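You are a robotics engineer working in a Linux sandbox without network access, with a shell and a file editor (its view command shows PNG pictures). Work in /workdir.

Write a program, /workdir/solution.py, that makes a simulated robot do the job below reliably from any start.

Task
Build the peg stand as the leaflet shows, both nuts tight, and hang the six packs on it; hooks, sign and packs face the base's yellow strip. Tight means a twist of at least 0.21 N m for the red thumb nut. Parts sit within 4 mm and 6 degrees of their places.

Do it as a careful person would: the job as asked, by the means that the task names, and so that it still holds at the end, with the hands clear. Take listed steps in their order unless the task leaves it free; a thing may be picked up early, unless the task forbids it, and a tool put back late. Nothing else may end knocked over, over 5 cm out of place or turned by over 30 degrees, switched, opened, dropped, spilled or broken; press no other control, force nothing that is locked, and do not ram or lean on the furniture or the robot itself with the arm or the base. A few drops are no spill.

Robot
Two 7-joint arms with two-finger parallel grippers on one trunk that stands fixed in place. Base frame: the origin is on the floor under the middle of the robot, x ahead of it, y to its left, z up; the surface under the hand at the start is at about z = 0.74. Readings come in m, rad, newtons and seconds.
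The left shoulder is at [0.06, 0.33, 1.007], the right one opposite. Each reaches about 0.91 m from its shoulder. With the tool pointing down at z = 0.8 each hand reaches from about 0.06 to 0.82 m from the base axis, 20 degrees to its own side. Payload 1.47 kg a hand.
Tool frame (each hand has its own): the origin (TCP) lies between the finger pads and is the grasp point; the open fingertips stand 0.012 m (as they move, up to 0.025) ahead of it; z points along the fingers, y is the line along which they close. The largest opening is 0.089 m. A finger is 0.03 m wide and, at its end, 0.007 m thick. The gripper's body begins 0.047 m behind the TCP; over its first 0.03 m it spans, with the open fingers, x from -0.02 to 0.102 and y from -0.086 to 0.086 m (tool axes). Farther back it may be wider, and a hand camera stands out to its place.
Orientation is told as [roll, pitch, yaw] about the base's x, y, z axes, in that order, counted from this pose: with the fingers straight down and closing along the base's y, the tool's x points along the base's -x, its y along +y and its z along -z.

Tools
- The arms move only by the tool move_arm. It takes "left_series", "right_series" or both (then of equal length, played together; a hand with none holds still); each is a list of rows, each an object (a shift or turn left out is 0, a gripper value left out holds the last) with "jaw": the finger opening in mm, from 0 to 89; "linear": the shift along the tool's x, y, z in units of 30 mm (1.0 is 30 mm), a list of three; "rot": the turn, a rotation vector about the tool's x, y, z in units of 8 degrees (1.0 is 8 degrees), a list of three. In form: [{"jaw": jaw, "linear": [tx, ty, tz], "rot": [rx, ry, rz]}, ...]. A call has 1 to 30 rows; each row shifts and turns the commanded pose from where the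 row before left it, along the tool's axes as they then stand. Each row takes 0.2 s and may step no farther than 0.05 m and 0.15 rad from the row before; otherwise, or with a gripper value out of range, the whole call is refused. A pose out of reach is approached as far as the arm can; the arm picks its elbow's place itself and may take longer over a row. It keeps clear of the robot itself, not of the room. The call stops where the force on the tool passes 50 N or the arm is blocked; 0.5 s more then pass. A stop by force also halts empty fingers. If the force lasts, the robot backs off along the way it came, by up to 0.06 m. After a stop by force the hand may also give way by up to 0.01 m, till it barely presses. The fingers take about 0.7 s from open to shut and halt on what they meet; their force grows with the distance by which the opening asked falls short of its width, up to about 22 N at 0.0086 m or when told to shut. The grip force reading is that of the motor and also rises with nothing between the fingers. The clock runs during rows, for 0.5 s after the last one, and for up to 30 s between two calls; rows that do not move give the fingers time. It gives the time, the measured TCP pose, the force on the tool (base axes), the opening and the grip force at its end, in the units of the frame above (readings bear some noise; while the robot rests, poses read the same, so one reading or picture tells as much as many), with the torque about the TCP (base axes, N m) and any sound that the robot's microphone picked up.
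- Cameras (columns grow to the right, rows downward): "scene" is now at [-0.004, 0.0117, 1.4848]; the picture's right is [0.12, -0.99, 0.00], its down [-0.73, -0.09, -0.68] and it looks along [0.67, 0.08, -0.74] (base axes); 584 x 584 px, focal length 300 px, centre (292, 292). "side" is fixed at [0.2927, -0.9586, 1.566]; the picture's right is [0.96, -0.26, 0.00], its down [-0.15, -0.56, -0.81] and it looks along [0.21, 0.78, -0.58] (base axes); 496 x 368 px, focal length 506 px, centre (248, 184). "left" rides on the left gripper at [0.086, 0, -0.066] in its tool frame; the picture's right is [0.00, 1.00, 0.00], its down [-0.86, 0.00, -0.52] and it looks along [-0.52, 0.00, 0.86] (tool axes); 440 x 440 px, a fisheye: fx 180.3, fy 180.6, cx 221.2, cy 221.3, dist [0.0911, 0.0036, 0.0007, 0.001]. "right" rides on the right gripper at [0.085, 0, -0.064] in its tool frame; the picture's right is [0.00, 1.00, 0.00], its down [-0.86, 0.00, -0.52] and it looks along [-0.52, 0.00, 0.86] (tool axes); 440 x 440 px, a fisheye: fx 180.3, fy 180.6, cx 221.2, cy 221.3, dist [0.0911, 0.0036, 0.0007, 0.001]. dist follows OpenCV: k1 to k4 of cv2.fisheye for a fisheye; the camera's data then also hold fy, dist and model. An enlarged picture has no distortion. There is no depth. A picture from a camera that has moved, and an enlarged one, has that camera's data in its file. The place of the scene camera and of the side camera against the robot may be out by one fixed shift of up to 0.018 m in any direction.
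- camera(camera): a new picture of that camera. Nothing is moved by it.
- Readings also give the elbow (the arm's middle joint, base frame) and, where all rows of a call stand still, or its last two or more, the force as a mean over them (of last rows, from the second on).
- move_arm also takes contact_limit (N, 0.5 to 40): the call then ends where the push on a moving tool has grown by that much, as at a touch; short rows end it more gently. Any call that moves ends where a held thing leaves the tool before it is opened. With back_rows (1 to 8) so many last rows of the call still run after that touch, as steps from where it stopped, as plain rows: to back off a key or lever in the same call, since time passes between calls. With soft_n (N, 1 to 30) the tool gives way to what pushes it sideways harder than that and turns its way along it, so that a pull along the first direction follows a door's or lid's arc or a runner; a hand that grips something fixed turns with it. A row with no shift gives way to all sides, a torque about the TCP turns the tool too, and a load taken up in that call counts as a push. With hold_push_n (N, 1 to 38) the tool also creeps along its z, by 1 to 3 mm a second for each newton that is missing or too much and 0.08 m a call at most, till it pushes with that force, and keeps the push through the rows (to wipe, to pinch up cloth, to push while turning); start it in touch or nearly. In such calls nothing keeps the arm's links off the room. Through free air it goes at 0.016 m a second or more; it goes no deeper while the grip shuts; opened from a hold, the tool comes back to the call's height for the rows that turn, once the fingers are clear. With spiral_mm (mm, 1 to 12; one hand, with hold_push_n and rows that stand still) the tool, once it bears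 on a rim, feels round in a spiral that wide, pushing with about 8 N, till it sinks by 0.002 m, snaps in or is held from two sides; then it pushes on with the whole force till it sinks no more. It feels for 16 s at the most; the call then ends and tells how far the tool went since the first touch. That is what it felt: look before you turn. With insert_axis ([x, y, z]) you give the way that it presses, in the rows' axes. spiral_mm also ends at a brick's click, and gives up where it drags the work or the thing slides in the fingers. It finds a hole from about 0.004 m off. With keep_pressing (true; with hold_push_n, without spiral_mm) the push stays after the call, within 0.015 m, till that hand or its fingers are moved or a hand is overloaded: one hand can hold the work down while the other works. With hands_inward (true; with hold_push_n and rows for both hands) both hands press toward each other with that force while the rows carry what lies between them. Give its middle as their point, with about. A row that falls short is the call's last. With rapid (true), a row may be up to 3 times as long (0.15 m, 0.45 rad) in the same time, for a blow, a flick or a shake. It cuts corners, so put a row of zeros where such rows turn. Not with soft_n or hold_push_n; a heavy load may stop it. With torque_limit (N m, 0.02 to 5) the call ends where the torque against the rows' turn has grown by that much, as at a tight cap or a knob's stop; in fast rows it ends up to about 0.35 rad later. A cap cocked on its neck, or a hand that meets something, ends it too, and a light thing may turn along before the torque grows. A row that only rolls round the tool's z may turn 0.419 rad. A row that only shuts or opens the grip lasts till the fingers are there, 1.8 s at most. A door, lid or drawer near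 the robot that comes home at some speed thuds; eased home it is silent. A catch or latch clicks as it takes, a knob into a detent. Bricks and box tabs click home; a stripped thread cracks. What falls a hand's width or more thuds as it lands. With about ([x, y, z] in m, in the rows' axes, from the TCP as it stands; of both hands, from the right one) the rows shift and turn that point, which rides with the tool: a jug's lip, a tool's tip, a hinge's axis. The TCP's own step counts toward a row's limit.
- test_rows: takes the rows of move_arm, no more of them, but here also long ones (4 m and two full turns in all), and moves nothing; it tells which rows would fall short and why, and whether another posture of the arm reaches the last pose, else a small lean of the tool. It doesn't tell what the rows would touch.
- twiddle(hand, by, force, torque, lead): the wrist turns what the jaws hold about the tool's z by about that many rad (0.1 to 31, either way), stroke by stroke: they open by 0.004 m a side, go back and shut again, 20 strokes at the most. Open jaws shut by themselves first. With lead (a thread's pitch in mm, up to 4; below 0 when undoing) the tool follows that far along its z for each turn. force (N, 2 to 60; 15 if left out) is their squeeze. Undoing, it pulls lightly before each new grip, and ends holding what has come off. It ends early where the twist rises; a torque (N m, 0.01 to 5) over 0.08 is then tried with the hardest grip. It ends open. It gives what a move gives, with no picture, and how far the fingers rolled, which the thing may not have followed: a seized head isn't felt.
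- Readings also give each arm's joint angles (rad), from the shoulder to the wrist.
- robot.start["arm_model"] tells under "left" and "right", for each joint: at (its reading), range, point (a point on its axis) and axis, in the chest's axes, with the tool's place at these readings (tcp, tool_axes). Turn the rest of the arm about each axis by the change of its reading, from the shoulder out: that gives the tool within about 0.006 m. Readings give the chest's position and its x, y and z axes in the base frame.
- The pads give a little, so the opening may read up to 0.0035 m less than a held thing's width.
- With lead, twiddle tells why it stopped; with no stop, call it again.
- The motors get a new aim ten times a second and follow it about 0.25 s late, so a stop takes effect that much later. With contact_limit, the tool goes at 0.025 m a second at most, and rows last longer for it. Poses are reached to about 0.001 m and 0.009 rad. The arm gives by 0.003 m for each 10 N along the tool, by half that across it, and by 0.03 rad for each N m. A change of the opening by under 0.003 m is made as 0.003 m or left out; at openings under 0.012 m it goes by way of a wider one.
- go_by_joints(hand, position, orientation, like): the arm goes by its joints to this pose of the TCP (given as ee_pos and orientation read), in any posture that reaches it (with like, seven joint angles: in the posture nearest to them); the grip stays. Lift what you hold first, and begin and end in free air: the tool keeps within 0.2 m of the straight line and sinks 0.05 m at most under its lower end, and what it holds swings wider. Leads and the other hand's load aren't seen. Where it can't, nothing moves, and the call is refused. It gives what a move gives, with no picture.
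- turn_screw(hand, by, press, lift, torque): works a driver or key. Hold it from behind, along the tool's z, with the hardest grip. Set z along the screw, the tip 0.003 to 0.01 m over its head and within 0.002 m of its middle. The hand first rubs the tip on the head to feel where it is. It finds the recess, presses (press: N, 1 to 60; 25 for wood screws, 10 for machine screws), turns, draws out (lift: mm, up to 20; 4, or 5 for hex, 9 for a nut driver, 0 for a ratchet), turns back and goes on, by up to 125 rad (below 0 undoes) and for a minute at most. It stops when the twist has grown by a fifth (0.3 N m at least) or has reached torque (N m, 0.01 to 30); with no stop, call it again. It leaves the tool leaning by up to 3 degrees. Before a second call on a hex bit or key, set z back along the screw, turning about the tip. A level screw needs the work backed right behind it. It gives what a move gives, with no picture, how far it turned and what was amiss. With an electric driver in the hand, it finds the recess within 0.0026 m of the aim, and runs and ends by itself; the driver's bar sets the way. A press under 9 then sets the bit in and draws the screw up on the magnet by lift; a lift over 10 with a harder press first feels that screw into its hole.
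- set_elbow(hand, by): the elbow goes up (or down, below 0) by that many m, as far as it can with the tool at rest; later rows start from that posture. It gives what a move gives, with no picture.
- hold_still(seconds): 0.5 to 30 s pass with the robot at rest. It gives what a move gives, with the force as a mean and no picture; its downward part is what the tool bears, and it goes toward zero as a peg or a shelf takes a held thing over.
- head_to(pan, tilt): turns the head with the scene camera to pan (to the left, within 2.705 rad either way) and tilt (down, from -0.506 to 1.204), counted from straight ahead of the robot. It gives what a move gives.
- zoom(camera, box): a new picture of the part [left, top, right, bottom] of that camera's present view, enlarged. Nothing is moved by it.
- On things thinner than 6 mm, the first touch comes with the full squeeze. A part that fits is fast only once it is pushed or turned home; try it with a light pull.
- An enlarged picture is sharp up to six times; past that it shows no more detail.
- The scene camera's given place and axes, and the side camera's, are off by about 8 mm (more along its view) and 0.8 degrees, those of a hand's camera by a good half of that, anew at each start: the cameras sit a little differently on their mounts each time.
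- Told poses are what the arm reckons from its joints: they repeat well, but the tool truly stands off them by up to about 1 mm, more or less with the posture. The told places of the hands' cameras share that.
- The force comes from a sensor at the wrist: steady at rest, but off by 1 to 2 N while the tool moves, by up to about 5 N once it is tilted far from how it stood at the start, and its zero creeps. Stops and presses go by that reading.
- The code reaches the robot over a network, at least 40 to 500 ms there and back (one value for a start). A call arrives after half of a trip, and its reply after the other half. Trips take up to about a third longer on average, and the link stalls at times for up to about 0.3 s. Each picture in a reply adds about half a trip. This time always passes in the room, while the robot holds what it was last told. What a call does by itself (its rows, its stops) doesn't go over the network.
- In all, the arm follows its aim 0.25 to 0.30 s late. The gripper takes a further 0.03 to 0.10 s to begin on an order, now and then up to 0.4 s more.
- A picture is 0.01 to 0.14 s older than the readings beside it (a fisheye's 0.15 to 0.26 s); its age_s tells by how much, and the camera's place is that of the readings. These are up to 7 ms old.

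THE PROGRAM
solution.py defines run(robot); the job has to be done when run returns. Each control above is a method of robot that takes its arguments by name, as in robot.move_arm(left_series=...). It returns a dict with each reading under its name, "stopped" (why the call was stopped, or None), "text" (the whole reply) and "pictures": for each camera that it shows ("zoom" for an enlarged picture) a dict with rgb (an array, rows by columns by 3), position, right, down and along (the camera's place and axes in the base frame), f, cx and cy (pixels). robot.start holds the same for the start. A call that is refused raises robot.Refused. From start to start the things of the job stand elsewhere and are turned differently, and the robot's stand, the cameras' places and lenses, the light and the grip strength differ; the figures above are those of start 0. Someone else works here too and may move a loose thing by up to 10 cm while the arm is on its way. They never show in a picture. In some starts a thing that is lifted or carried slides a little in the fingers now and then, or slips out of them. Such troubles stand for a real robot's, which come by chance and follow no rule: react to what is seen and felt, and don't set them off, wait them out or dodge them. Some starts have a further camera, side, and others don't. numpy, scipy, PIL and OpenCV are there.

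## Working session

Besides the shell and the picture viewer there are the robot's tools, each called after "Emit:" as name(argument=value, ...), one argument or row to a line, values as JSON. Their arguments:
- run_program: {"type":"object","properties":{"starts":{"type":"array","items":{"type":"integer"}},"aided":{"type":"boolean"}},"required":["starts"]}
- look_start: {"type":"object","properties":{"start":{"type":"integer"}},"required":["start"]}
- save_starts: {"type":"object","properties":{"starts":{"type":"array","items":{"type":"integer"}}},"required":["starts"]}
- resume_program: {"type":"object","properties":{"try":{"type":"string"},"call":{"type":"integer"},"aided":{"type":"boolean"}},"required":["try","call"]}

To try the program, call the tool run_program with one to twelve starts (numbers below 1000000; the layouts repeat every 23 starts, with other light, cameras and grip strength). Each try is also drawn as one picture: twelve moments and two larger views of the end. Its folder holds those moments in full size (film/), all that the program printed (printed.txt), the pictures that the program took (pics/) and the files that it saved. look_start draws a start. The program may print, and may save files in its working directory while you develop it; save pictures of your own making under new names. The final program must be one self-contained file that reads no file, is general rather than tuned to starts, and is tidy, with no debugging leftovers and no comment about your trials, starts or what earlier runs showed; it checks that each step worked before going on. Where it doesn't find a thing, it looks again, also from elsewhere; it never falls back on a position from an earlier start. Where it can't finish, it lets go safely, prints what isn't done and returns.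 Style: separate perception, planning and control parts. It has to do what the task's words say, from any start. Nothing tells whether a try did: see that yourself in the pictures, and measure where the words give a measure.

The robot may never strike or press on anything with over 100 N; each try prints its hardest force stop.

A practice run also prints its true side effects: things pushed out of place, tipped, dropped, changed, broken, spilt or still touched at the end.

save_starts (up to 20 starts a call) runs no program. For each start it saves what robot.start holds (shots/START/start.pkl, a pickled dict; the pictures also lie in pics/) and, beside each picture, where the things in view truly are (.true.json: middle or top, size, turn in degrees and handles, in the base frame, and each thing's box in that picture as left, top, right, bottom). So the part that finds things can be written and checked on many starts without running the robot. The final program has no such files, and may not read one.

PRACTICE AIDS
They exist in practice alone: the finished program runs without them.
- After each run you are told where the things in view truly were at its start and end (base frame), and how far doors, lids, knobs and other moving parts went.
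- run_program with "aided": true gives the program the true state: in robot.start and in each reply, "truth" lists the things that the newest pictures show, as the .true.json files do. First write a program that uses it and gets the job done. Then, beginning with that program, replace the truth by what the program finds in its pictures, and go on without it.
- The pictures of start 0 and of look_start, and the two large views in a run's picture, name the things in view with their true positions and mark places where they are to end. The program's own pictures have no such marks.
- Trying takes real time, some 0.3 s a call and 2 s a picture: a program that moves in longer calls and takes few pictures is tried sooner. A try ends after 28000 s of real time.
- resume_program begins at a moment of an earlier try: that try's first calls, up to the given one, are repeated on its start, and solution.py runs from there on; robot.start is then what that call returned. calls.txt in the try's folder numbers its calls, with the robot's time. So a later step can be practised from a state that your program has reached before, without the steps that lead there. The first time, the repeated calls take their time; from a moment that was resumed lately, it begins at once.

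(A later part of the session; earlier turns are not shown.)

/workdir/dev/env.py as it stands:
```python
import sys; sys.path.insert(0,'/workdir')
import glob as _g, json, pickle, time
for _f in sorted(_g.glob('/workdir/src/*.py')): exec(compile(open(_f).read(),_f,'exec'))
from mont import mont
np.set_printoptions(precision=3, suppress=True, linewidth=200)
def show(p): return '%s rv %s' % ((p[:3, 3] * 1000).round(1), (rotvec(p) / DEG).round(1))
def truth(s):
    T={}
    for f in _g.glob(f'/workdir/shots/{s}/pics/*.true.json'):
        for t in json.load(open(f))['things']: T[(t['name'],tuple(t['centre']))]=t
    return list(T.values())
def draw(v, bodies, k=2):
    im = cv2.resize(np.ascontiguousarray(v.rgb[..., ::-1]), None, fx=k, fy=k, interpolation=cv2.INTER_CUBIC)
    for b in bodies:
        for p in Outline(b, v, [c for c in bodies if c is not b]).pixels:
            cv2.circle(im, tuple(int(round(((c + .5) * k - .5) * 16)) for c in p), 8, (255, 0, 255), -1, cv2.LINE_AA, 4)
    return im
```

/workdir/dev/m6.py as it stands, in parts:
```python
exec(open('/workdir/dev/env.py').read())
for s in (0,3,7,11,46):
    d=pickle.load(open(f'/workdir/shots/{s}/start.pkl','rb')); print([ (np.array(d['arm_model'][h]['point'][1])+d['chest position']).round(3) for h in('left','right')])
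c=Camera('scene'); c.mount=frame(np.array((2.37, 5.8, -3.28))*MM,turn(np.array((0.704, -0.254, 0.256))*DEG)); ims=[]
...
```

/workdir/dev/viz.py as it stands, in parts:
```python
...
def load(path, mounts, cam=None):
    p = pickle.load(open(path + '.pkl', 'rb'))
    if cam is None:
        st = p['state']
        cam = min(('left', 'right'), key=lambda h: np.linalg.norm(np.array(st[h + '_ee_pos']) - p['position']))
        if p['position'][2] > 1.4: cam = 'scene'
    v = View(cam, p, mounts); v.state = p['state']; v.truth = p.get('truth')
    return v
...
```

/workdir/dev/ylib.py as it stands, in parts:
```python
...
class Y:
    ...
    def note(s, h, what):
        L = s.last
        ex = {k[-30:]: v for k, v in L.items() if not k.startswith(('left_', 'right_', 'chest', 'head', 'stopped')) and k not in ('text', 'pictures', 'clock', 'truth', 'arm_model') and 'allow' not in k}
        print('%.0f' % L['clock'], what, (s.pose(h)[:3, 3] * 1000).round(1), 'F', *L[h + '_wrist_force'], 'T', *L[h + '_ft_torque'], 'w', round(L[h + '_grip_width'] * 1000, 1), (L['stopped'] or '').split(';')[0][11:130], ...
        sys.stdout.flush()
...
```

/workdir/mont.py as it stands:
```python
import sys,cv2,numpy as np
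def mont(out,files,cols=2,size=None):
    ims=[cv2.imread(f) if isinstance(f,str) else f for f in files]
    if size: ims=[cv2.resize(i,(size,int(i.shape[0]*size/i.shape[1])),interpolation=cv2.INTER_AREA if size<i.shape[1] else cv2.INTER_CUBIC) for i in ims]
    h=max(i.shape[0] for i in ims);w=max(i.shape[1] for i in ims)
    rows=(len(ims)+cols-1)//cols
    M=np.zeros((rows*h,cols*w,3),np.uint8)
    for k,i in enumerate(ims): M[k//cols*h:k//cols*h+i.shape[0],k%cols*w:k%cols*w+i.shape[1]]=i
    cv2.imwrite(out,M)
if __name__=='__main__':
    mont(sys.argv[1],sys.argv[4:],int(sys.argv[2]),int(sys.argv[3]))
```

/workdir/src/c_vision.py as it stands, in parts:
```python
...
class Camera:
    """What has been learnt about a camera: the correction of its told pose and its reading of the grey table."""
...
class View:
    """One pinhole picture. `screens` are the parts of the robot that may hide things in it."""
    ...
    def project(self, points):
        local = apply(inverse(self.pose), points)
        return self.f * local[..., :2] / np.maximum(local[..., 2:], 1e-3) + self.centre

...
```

View /tmp/a.png

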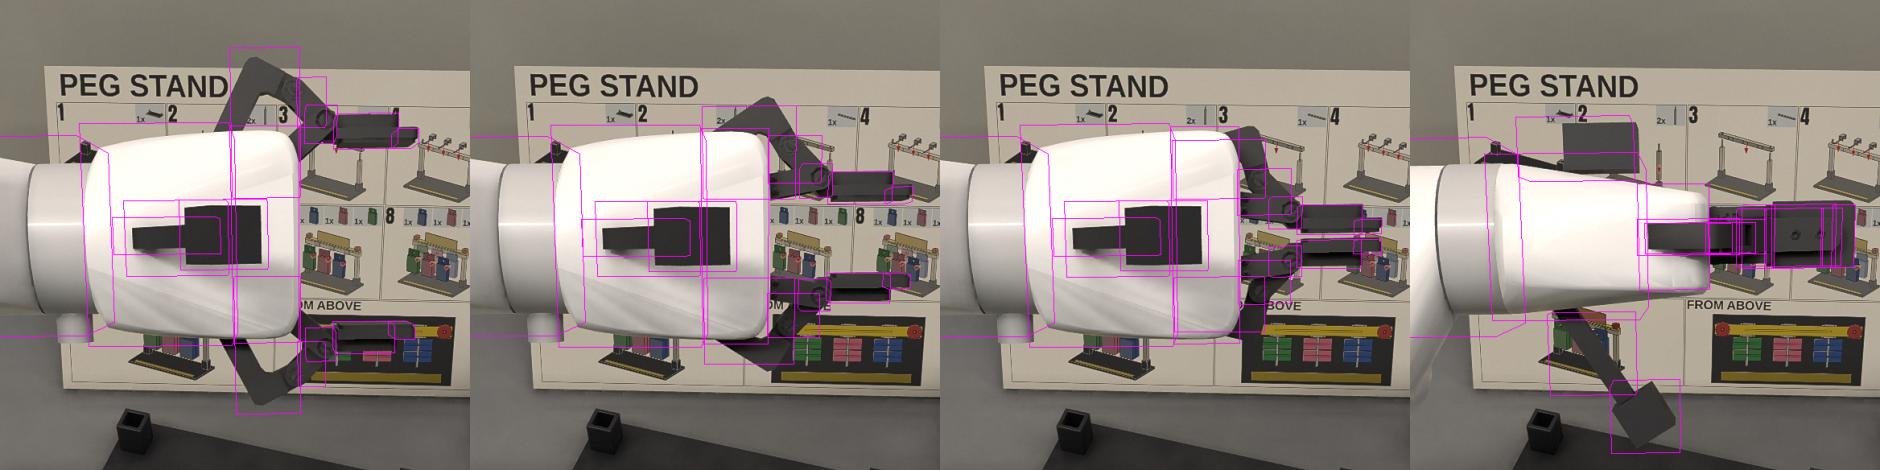

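```bash
cd /workdir && cat dev/ylib.py | head -120; ls shots/0 shots/0/pics; python3 - <<'E'
exec(open('/workdir/dev/env.py').read())
for t in truth(1): print({k:v for k,v in t.items() if k!='box'})
ims=[]
for s in range(23):
    d=pickle.load(open(f'/workdir/shots/{s}/start.pkl','rb')); v=View(Camera('scene'),d['pictures']['scene'])
    c=v.project(np.array([.6,0,.8])); im=cv2.resize(np.ascontiguousarray(v.rgb[...,::-1]),None,fx=1.5,fy=1.5,interpolation=cv2.INTER_CUBIC); x,y=(1.5*c).astype(int); im=im[max(0,y-140):y+160,max(0,x-240):x+240].copy(); cv2.putText(im,str(s),(5,20),0,.7,(255,255,0),2); ims.append(im)
mont('/tmp/a.png',ims[:12],4,480); mont('/tmp/b.png',ims[12:],4,480)
E
```

```text
import sys, pickle
np.set_printoptions(precision=4, suppress=True, linewidth=200)
def show(p): return '%s rv %s' % ((p[:3, 3] * 1000).round(2), (rotvec(p) / DEG).round(2))
CAM = frame((0.086, 0, -0.066), np.column_stack([[0, 1, 0], [-0.856, 0, -0.517], [-0.517, 0, 0.856]]))
class Y:
    def __init__(s, robot):
        s.r = robot; s.last = dict(robot.start); s.aim = {h: s.pose(h) for h in ('left', 'right')}
        s.M = {c: np.eye(4) for c in ('left', 'right', 'scene')}; s.scene = None
    def pose(s, h):
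        return frame(s.last[h + '_ee_pos'], Rotation.from_euler('xyz', s.last[h + '_orientation']).as_matrix() @ FINGERS_DOWN)
    def rows(s, a, b, step, ang=0.14):
        d, t = gap(a, b); n = max(1, math.ceil(d / step), math.ceil(t / ang)); out = []
        for i in range(n):
            tw = twist_between(blend(a, b, i / n), blend(a, b, (i + 1) / n))
            out.append({'linear': (tw[:3] / 0.03).tolist(), 'rot': (tw[3:] / (8 * DEG)).tolist()})
        return out
    def note(s, h, what):
        L = s.last
        ex = {k[-30:]: v for k, v in L.items() if not k.startswith(('left_', 'right_', 'chest', 'head', 'stopped')) and k not in ('text', 'pictures', 'clock', 'truth', 'arm_model') and 'allow' not in k}
        print('%.0f' % L['clock'], what, (s.pose(h)[:3, 3] * 1000).round(1), 'F', *L[h + '_wrist_force'], 'T', *L[h + '_ft_torque'], 'w', round(L[h + '_grip_width'] * 1000, 1), (L['stopped'] or '').split(';')[0][11:130], ex or '')
        sys.stdout.flush()
    def go(s, h, *poses, step=0.04, jaw=None, still=0, loud=False, **kw):
        rows = []; a = s.aim[h]
        for b in poses: rows += s.rows(a, b, step); a = b
        rows += [{} for _ in range(still)]
        if jaw is not None: rows[0]['jaw'] = jaw
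        for i in range(0, len(rows), 30):
            s.last = s.r.move_arm(**{h + '_series': rows[i:i + 30]}, **kw)
            if s.last['stopped']: break
        e = twist_between(a, s.pose(h))
        s.aim[h] = s.pose(h) if s.last['stopped'] or 'hold_push_n' in kw or 'soft_n' in kw or np.linalg.norm(e[:3]) > .006 else a
        if kw or loud or s.last['stopped'] or np.linalg.norm(e[:3]) > .002: s.note(h, 'go %s e%s' % (list(kw.values()) or '', (a[:3, :3] @ e[:3] * 1000).round(1)))
    def rel(s, h, d, **kw): s.go(h, moved(s.aim[h], np.array(d) * MM), **kw)
    def jaw(s, h, mm):
        s.last = s.r.move_arm(**{h + '_series': [{'jaw': mm}]}); s.note(h, 'jaw %s' % mm)
    def call(s, name, h, **kw):
        s.last = getattr(s.r, name)(hand=h, **kw); s.aim[h] = s.pose(h); s.note(h, name + str(kw))
    def keep(s, c, p, name):
        p = dict(p); p['state'] = {k: v for k, v in s.last.items() if k not in ('pictures', 'text', 'arm_model', 'truth')}
        cv2.imwrite(name + '.png', p['rgb'][..., ::-1]); pickle.dump(p, open(name + '.pkl', 'wb'))
        return View(c, p, s.M)
    def look(s, c, name, point, radius):
        if c == 'scene':
            if s.scene is None: s.scene = s.r.camera(camera='scene')['pictures']['scene']
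            v = View(c, s.scene, s.M); u = v.project(point); half = max(48, v.f * radius / np.linalg.norm(v.pose[:3, 3] - point))
        else:
            q = apply(inverse(s.pose(c) @ CAM @ s.M[c]), point); r = np.hypot(*q[:2]); th = math.atan2(r, q[2])
            u = 221 + 180.3 * th * (1 + .0911 * th * th) * q[:2] / r; half = max(37, 180.3 * math.atan(radius / np.linalg.norm(q)))
        u = np.clip(u, half, (584 if c == 'scene' else 440) - half)
        return s.keep(c, s.r.zoom(camera=c, box=[float(b) for b in (*(u - half), *(u + half))])['pictures']['zoom'], name)
def tool(p, yaw=0, pitch=0, roll=0): return frame(np.array(p) * MM, tool_axes(yaw * DEG, pitch * DEG, roll * DEG))
def cal16(y):
    for c, t, r in (('left', (3.74, 5.61, -3.88), (0.065, 0.479, 0.161)), ('right', (-0.43, 2.23, -2.14), (0.192, 0.004, 0.629)), ('scene', (2.37, 5.8, -3.28), (0.704, -0.254, 0.256))):
        y.M[c] = frame(np.array(t) * MM, turn(np.array(r) * DEG))
BASE = flat(.5590, .0183, .74, -106.57 * DEG); BOARD = flat(.4375, .3287, .74, -88.1 * DEG)
BAR = flat(.3035, -.0247, .74, -87.04 * DEG); SIGN = flat(.384, .0307, .74, -97.5 * DEG)
def mm(x=0, y=0, z=0): return shift(x * MM, y * MM, z * MM)
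def up(p, z): return moved(p, (0, 0, z * MM))

TAB = np.array([2 * MM, 2 * MM, 1e-5, 1e-4, 1e-4, .3 * DEG]); HELD = np.array([1 * MM, 1 * MM, 1 * MM, .5 * DEG, .5 * DEG, .3 * DEG])
POST = np.array([.3 * MM, .3 * MM, .3 * MM, .7 * DEG, .7 * DEG, 1 * DEG])
def grab(y, h, T, jaw, lift=60):
    for k in range(3):
        y.go(h, up(T, 30), jaw=jaw); y.go(h, T, step=.02); y.jaw(h, 0); w = y.last[h + '_grip_width']
        y.rel(h, (0, 0, 30), step=.01, loud=True)
        if abs(y.last[h + '_grip_width'] - w) < .002: break
        y.jaw(h, jaw)
    y.rel(h, (0, 0, lift - 30))
shots/0:
pics
start.pkl

shots/0/pics:
000_left.json
000_left.png
000_left.true.json
000_right.json
000_right.png
000_right.true.json
000_scene.json
000_scene.png
000_scene.true.json
000_side.json
000_side.png
000_side.true.json
{'name': 'peg stand base', 'centre': [0.679, 0.015, 0.762], 'size': [0.3, 0.14, 0.044], 'yaw': 106.0, 'tilt': 0, 'foot_top_z': [0.74, 0.784]}
{'name': 'white post', 'centre': [0.714, 0.407, 0.842], 'size': [0.016, 0.016, 0.181], 'yaw': -90.0, 'tilt': 0, 'foot_top_z': [0.752, 0.933]}
{'name': 'white post', 'centre': [0.714, 0.317, 0.842], 'size': [0.016, 0.016, 0.181], 'yaw': -90.0, 'tilt': 0, 'foot_top_z': [0.752, 0.933]}
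{'name': 'cross bar', 'centre': [0.479, 0.026, 0.748], 'size': [0.29, 0.025, 0.016], 'yaw': -90.0, 'tilt': 0, 'foot_top_z': [0.74, 0.756]}
{'name': 'header sign', 'centre': [0.538, 0.069, 0.766], 'size': [0.29, 0.02, 0.053], 'yaw': -90.0, 'tilt': 0, 'foot_top_z': [0.74, 0.793]}
{'name': 'peg hook', 'centre': [0.604, 0.422, 0.775], 'size': [0.02, 0.087, 0.019], 'yaw': -90.0, 'tilt': 1, 'foot_top_z': [0.765, 0.785]}
{'name': 'green hand wipes pack', 'centre': [0.515, -0.247, 0.798], 'size': [0.056, 0.022, 0.108], 'yaw': -81.0, 'tilt': 0, 'foot_top_z': [0.744, 0.852]}
{'name': 'green hand wipes pack', 'centre': [0.654, -0.321, 0.798], 'size': [0.056, 0.022, 0.108], 'yaw': -86.0, 'tilt': 0, 'foot_top_z': [0.744, 0.852]}
{'name': 'peg hook', 'centre': [0.604, 0.362, 0.775], 'size': [0.02, 0.087, 0.019], 'yaw': -90.0, 'tilt': 1, 'foot_top_z': [0.765, 0.785]}
{'name': 'pink face wipes pack', 'centre': [0.525, -0.336, 0.798], 'size': [0.056, 0.022, 0.108], 'yaw': -81.0, 'tilt': 0, 'foot_top_z': [0.744, 0.852]}
{'name': 'pink face wipes pack', 'centre': [0.579, -0.239, 0.798], 'size': [0.056, 0.022, 0.108], 'yaw': -86.0, 'tilt': 0, 'foot_top_z': [0.744, 0.852]}
{'name': 'peg hook', 'centre': [0.604, 0.302, 0.775], 'size': [0.02, 0.087, 0.019], 'yaw': -90.0, 'tilt': 1, 'foot_top_z': [0.765, 0.785]}
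{'name': 'blue lens wipes pack', 'centre': [0.644, -0.232, 0.798], 'size': [0.056, 0.022, 0.108], 'yaw': -81.0, 'tilt': 0, 'foot_top_z': [0.744, 0.852]}
{'name': 'blue lens wipes pack', 'centre': [0.59, -0.329, 0.798], 'size': [0.056, 0.022, 0.108], 'yaw': -86.0, 'tilt': 0, 'foot_top_z': [0.744, 0.852]}
{'name': 'red thumb nut', 'centre': [0.505, 0.345, 0.76], 'size': [0.028, 0.028, 0.016], 'yaw': 96.0, 'tilt': 0, 'foot_top_z': [0.752, 0.768]}
{'name': 'red thumb nut', 'centre': [0.525, 0.446, 0.76], 'size': [0.028, 0.028, 0.016], 'yaw': -86.0, 'tilt': 0, 'foot_top_z': [0.752, 0.768]}
```

View /tmp/a.png

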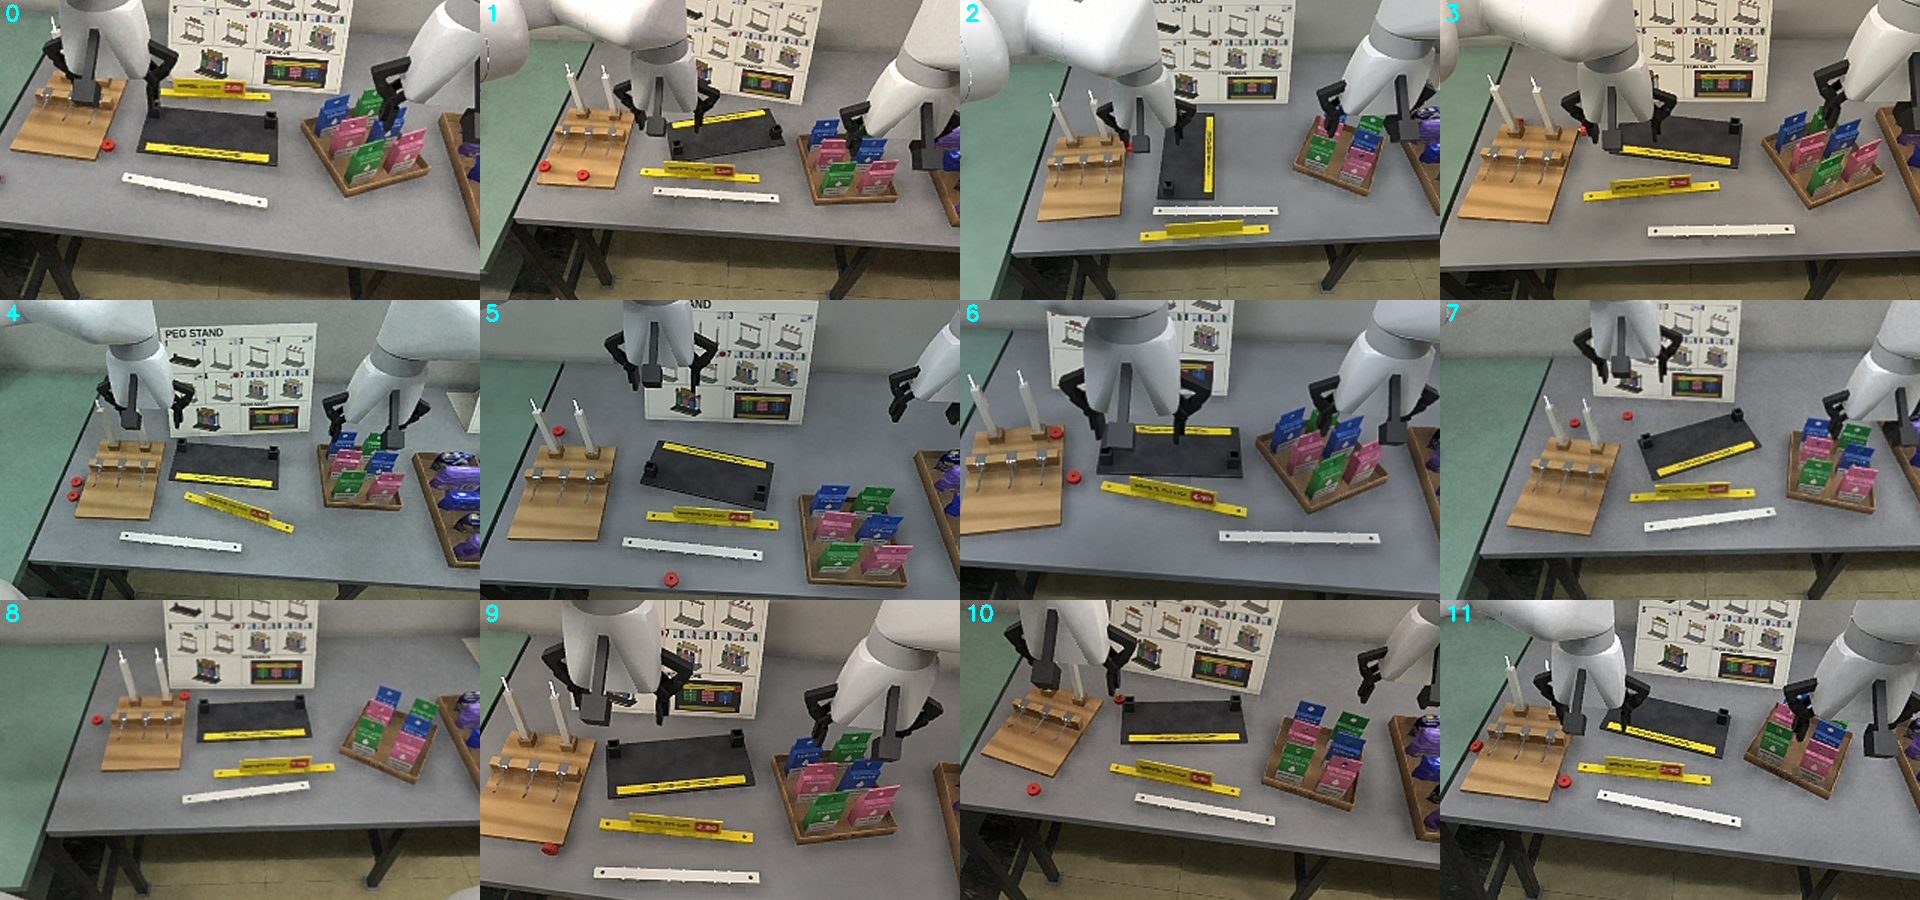

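View /tmp/b.png

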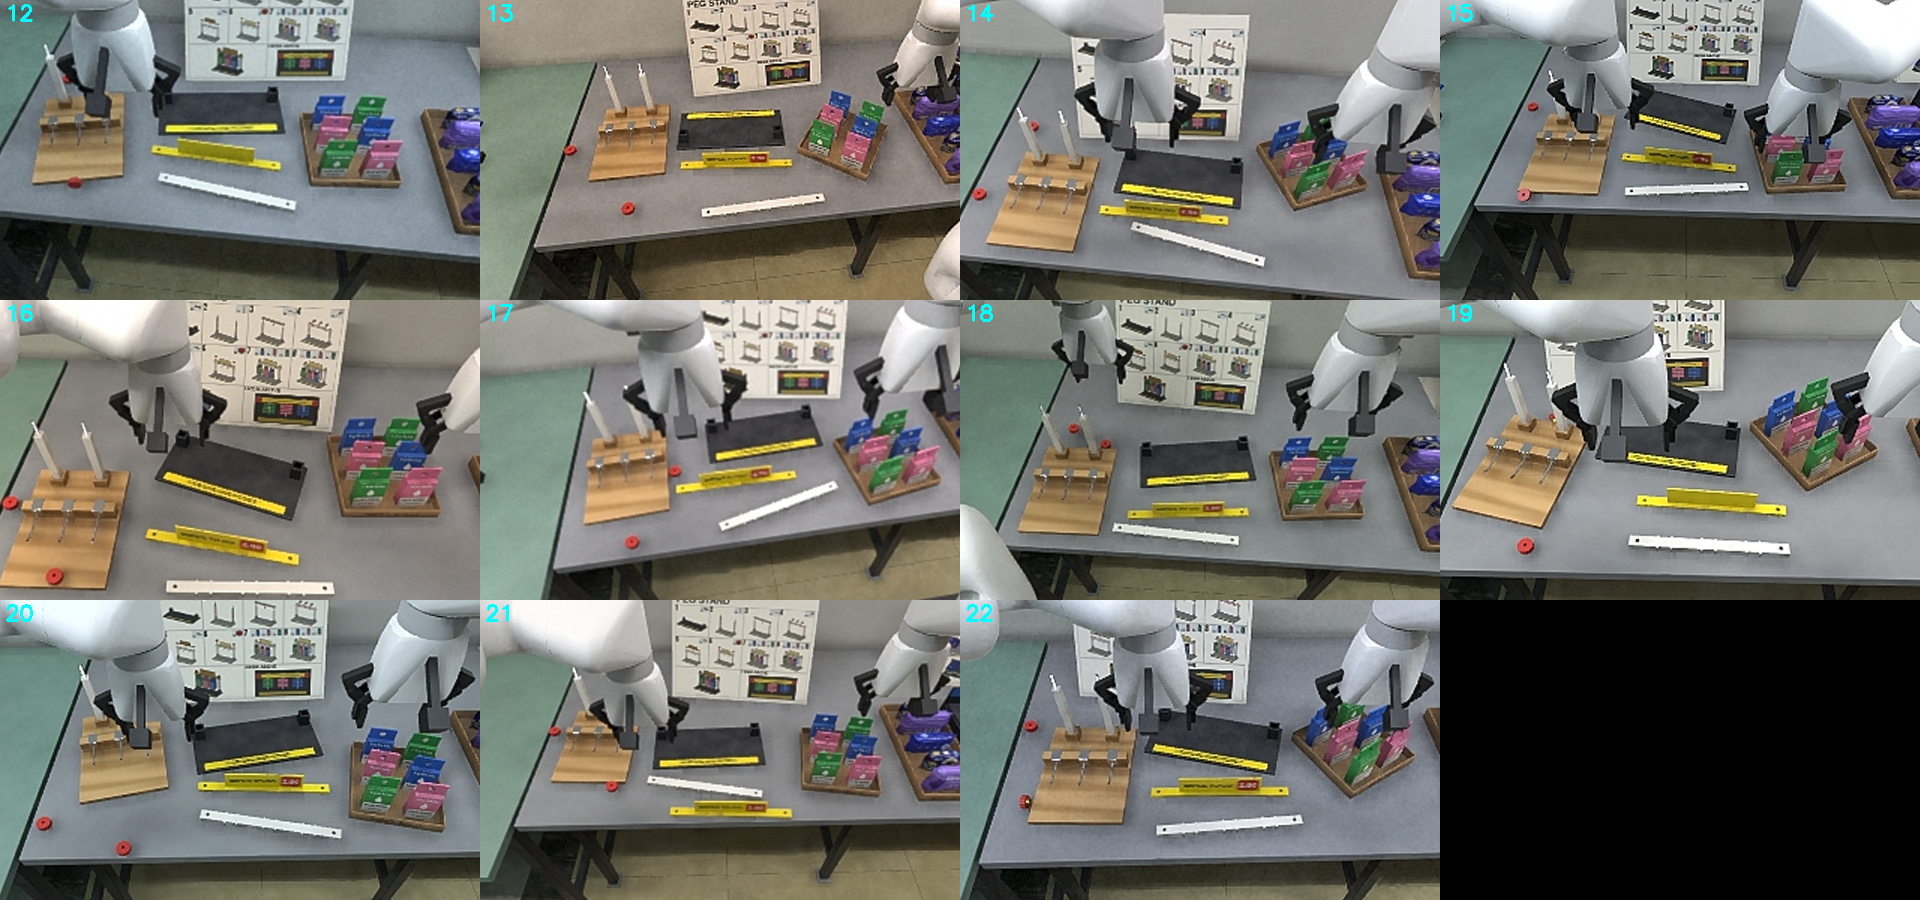

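```bash
cd /workdir && python3 - <<'E'
import pickle,glob,numpy as np
for f in sorted(glob.glob('runs/00[5-9]*/*.pkl'))[::9][:8]:
    p=pickle.load(open(f,'rb'))
    if 'rgb' in p: print(f,p['rgb'].shape,round(p['f']),round(p['cx']),round(p['cy']))
print([k for k in p], {k:v for k,v in p['state'].items() if not k.startswith(('left','right'))})
d=pickle.load(open('shots/0/start.pkl','rb')); print({k:v for k,v in d['pictures']['left'].items() if k!='rgb'}); print([ (np.round(r,2).tolist()) for r in d['arm_model']['left']['range']])
E
grep -rhi "allow" runs/*/printed.txt runs/*/log.txt 2>/dev/null | cut -c1-300 | sort | uniq | head -5; cat mont.py | head -30; ls runs runs/015*
```

```text
runs/005_start0/bar0.pkl (440, 440, 3) 725 221 417
runs/005_start0/calr2.pkl (440, 440, 3) 354 220 336
runs/005_start0/pack2.pkl (440, 440, 3) 725 221 417
runs/006_start0/lifted.pkl (584, 584, 3) 300 292 292
runs/008_start16/b1.pkl (440, 440, 3) 382 220 342
runs/008_start16/grip0.pkl (584, 584, 3) 1281 343 582
runs/008_start16/tray.pkl (584, 584, 3) 1679 -291 312
runs/009_start16/pre0.pkl (440, 440, 3) 404 236 243
['position', 'right', 'down', 'along', 'f', 'cx', 'cy', 'age_s', 'rgb', 'state'] {'stopped': None, 'clock': 10.2, 'chest position': [-0.0, -0.0001, 1.0072], 'chest axes': [[1.0, 0.0, 0.0], [0.0, 1.0, 0.0], [0.0, 0.0, 1.0]], 'head pan, tilt': [0.0, 0.88]}
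{'position': array([0.342 , 0.1736, 1.1335]), 'right': array([5.e-04, 1.e+00, 4.e-04]), 'down': array([ 8.557e-01, -7.000e-04,  5.175e-01]), 'along': array([ 5.175e-01,  2.000e-04, -8.557e-01]), 'f': 180.3, 'cx': 221.2, 'cy': 221.3, 'fy': 180.6, 'dist': array([0.0911, 0.0036, 0.0007, 0.001 ]), 'model': 'fisheye', 'age_s': 0.257}
[[-3.05, 3.05], [-2.02, 2.06], [-3.05, 3.05], [-0.05, 3.16], [-3.05, 3.05], [-1.66, 3.11], [-3.05, 3.05]]
dict_keys(['stopped', 'text', 'clock', 'left_ee_pos', 'left_orientation', 'left_wrist_force', 'left_ft_torque', 'left_grip_width', 'left_finger_force', 'left_joint angles', 'left_elbow', 'right_ee_pos', 'right_orientation', 'right_wrist_force', 'right_ft_torque', 'right_grip_width', 'right_finger_fo
left joints allow a turn about the tool's z of: [0.175, -6.109]
left joints allow a turn about the tool's z of: [1.745, -4.887]
left joints allow a turn about the tool's z of: [2.094, -4.363]
import sys,cv2,numpy as np
def mont(out,files,cols=2,size=None):
    ims=[cv2.imread(f) if isinstance(f,str) else f for f in files]
    if size: ims=[cv2.resize(i,(size,int(i.shape[0]*size/i.shape[1])),interpolation=cv2.INTER_AREA if size<i.shape[1] else cv2.INTER_CUBIC) for i in ims]
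    h=max(i.shape[0] for i in ims);w=max(i.shape[1] for i in ims)
    rows=(len(ims)+cols-1)//cols
    M=np.zeros((rows*h,cols*w,3),np.uint8)
    for k,i in enumerate(ims): M[k//cols*h:k//cols*h+i.shape[0],k%cols*w:k%cols*w+i.shape[1]]=i
    cv2.imwrite(out,M)
if __name__=='__main__':
    mont(sys.argv[1],sys.argv[4:],int(sys.argv[2]),int(sys.argv[3]))
runs:
003_start0
004_start0
005_start0
006_start0
007_start16
008_start16
009_start16
010_start16
011_start16
012_start16
013_start16
014_start16
015_start16

runs/015_start16:
calls.txt
film
film.png
hk0.pkl
hk0.png
hk1.pkl
hk1.png
log.txt
nt0.pkl
nt0.png
nt1.pkl
nt1.png
nt2.pkl
nt2.png
nutpre.pkl
nutpre.png
pics
pk0a.pkl
pk0a.png
pk0b.pkl
pk0b.png
pk0c.pkl
pk0c.png
printed.txt
sg0.pkl
sg0.png
sg1.pkl
sg1.png
sg2.pkl
sg2.png
sg3.pkl
sg3.png
sgdone.pkl
sgdone.png
solution.py
tw0.pkl
tw0.png
tw1.pkl
tw1.png
tw2.pkl
tw2.png
twl0.pkl
twl0.png
twl1.pkl
twl1.png
twl2.pkl
twl2.png
```

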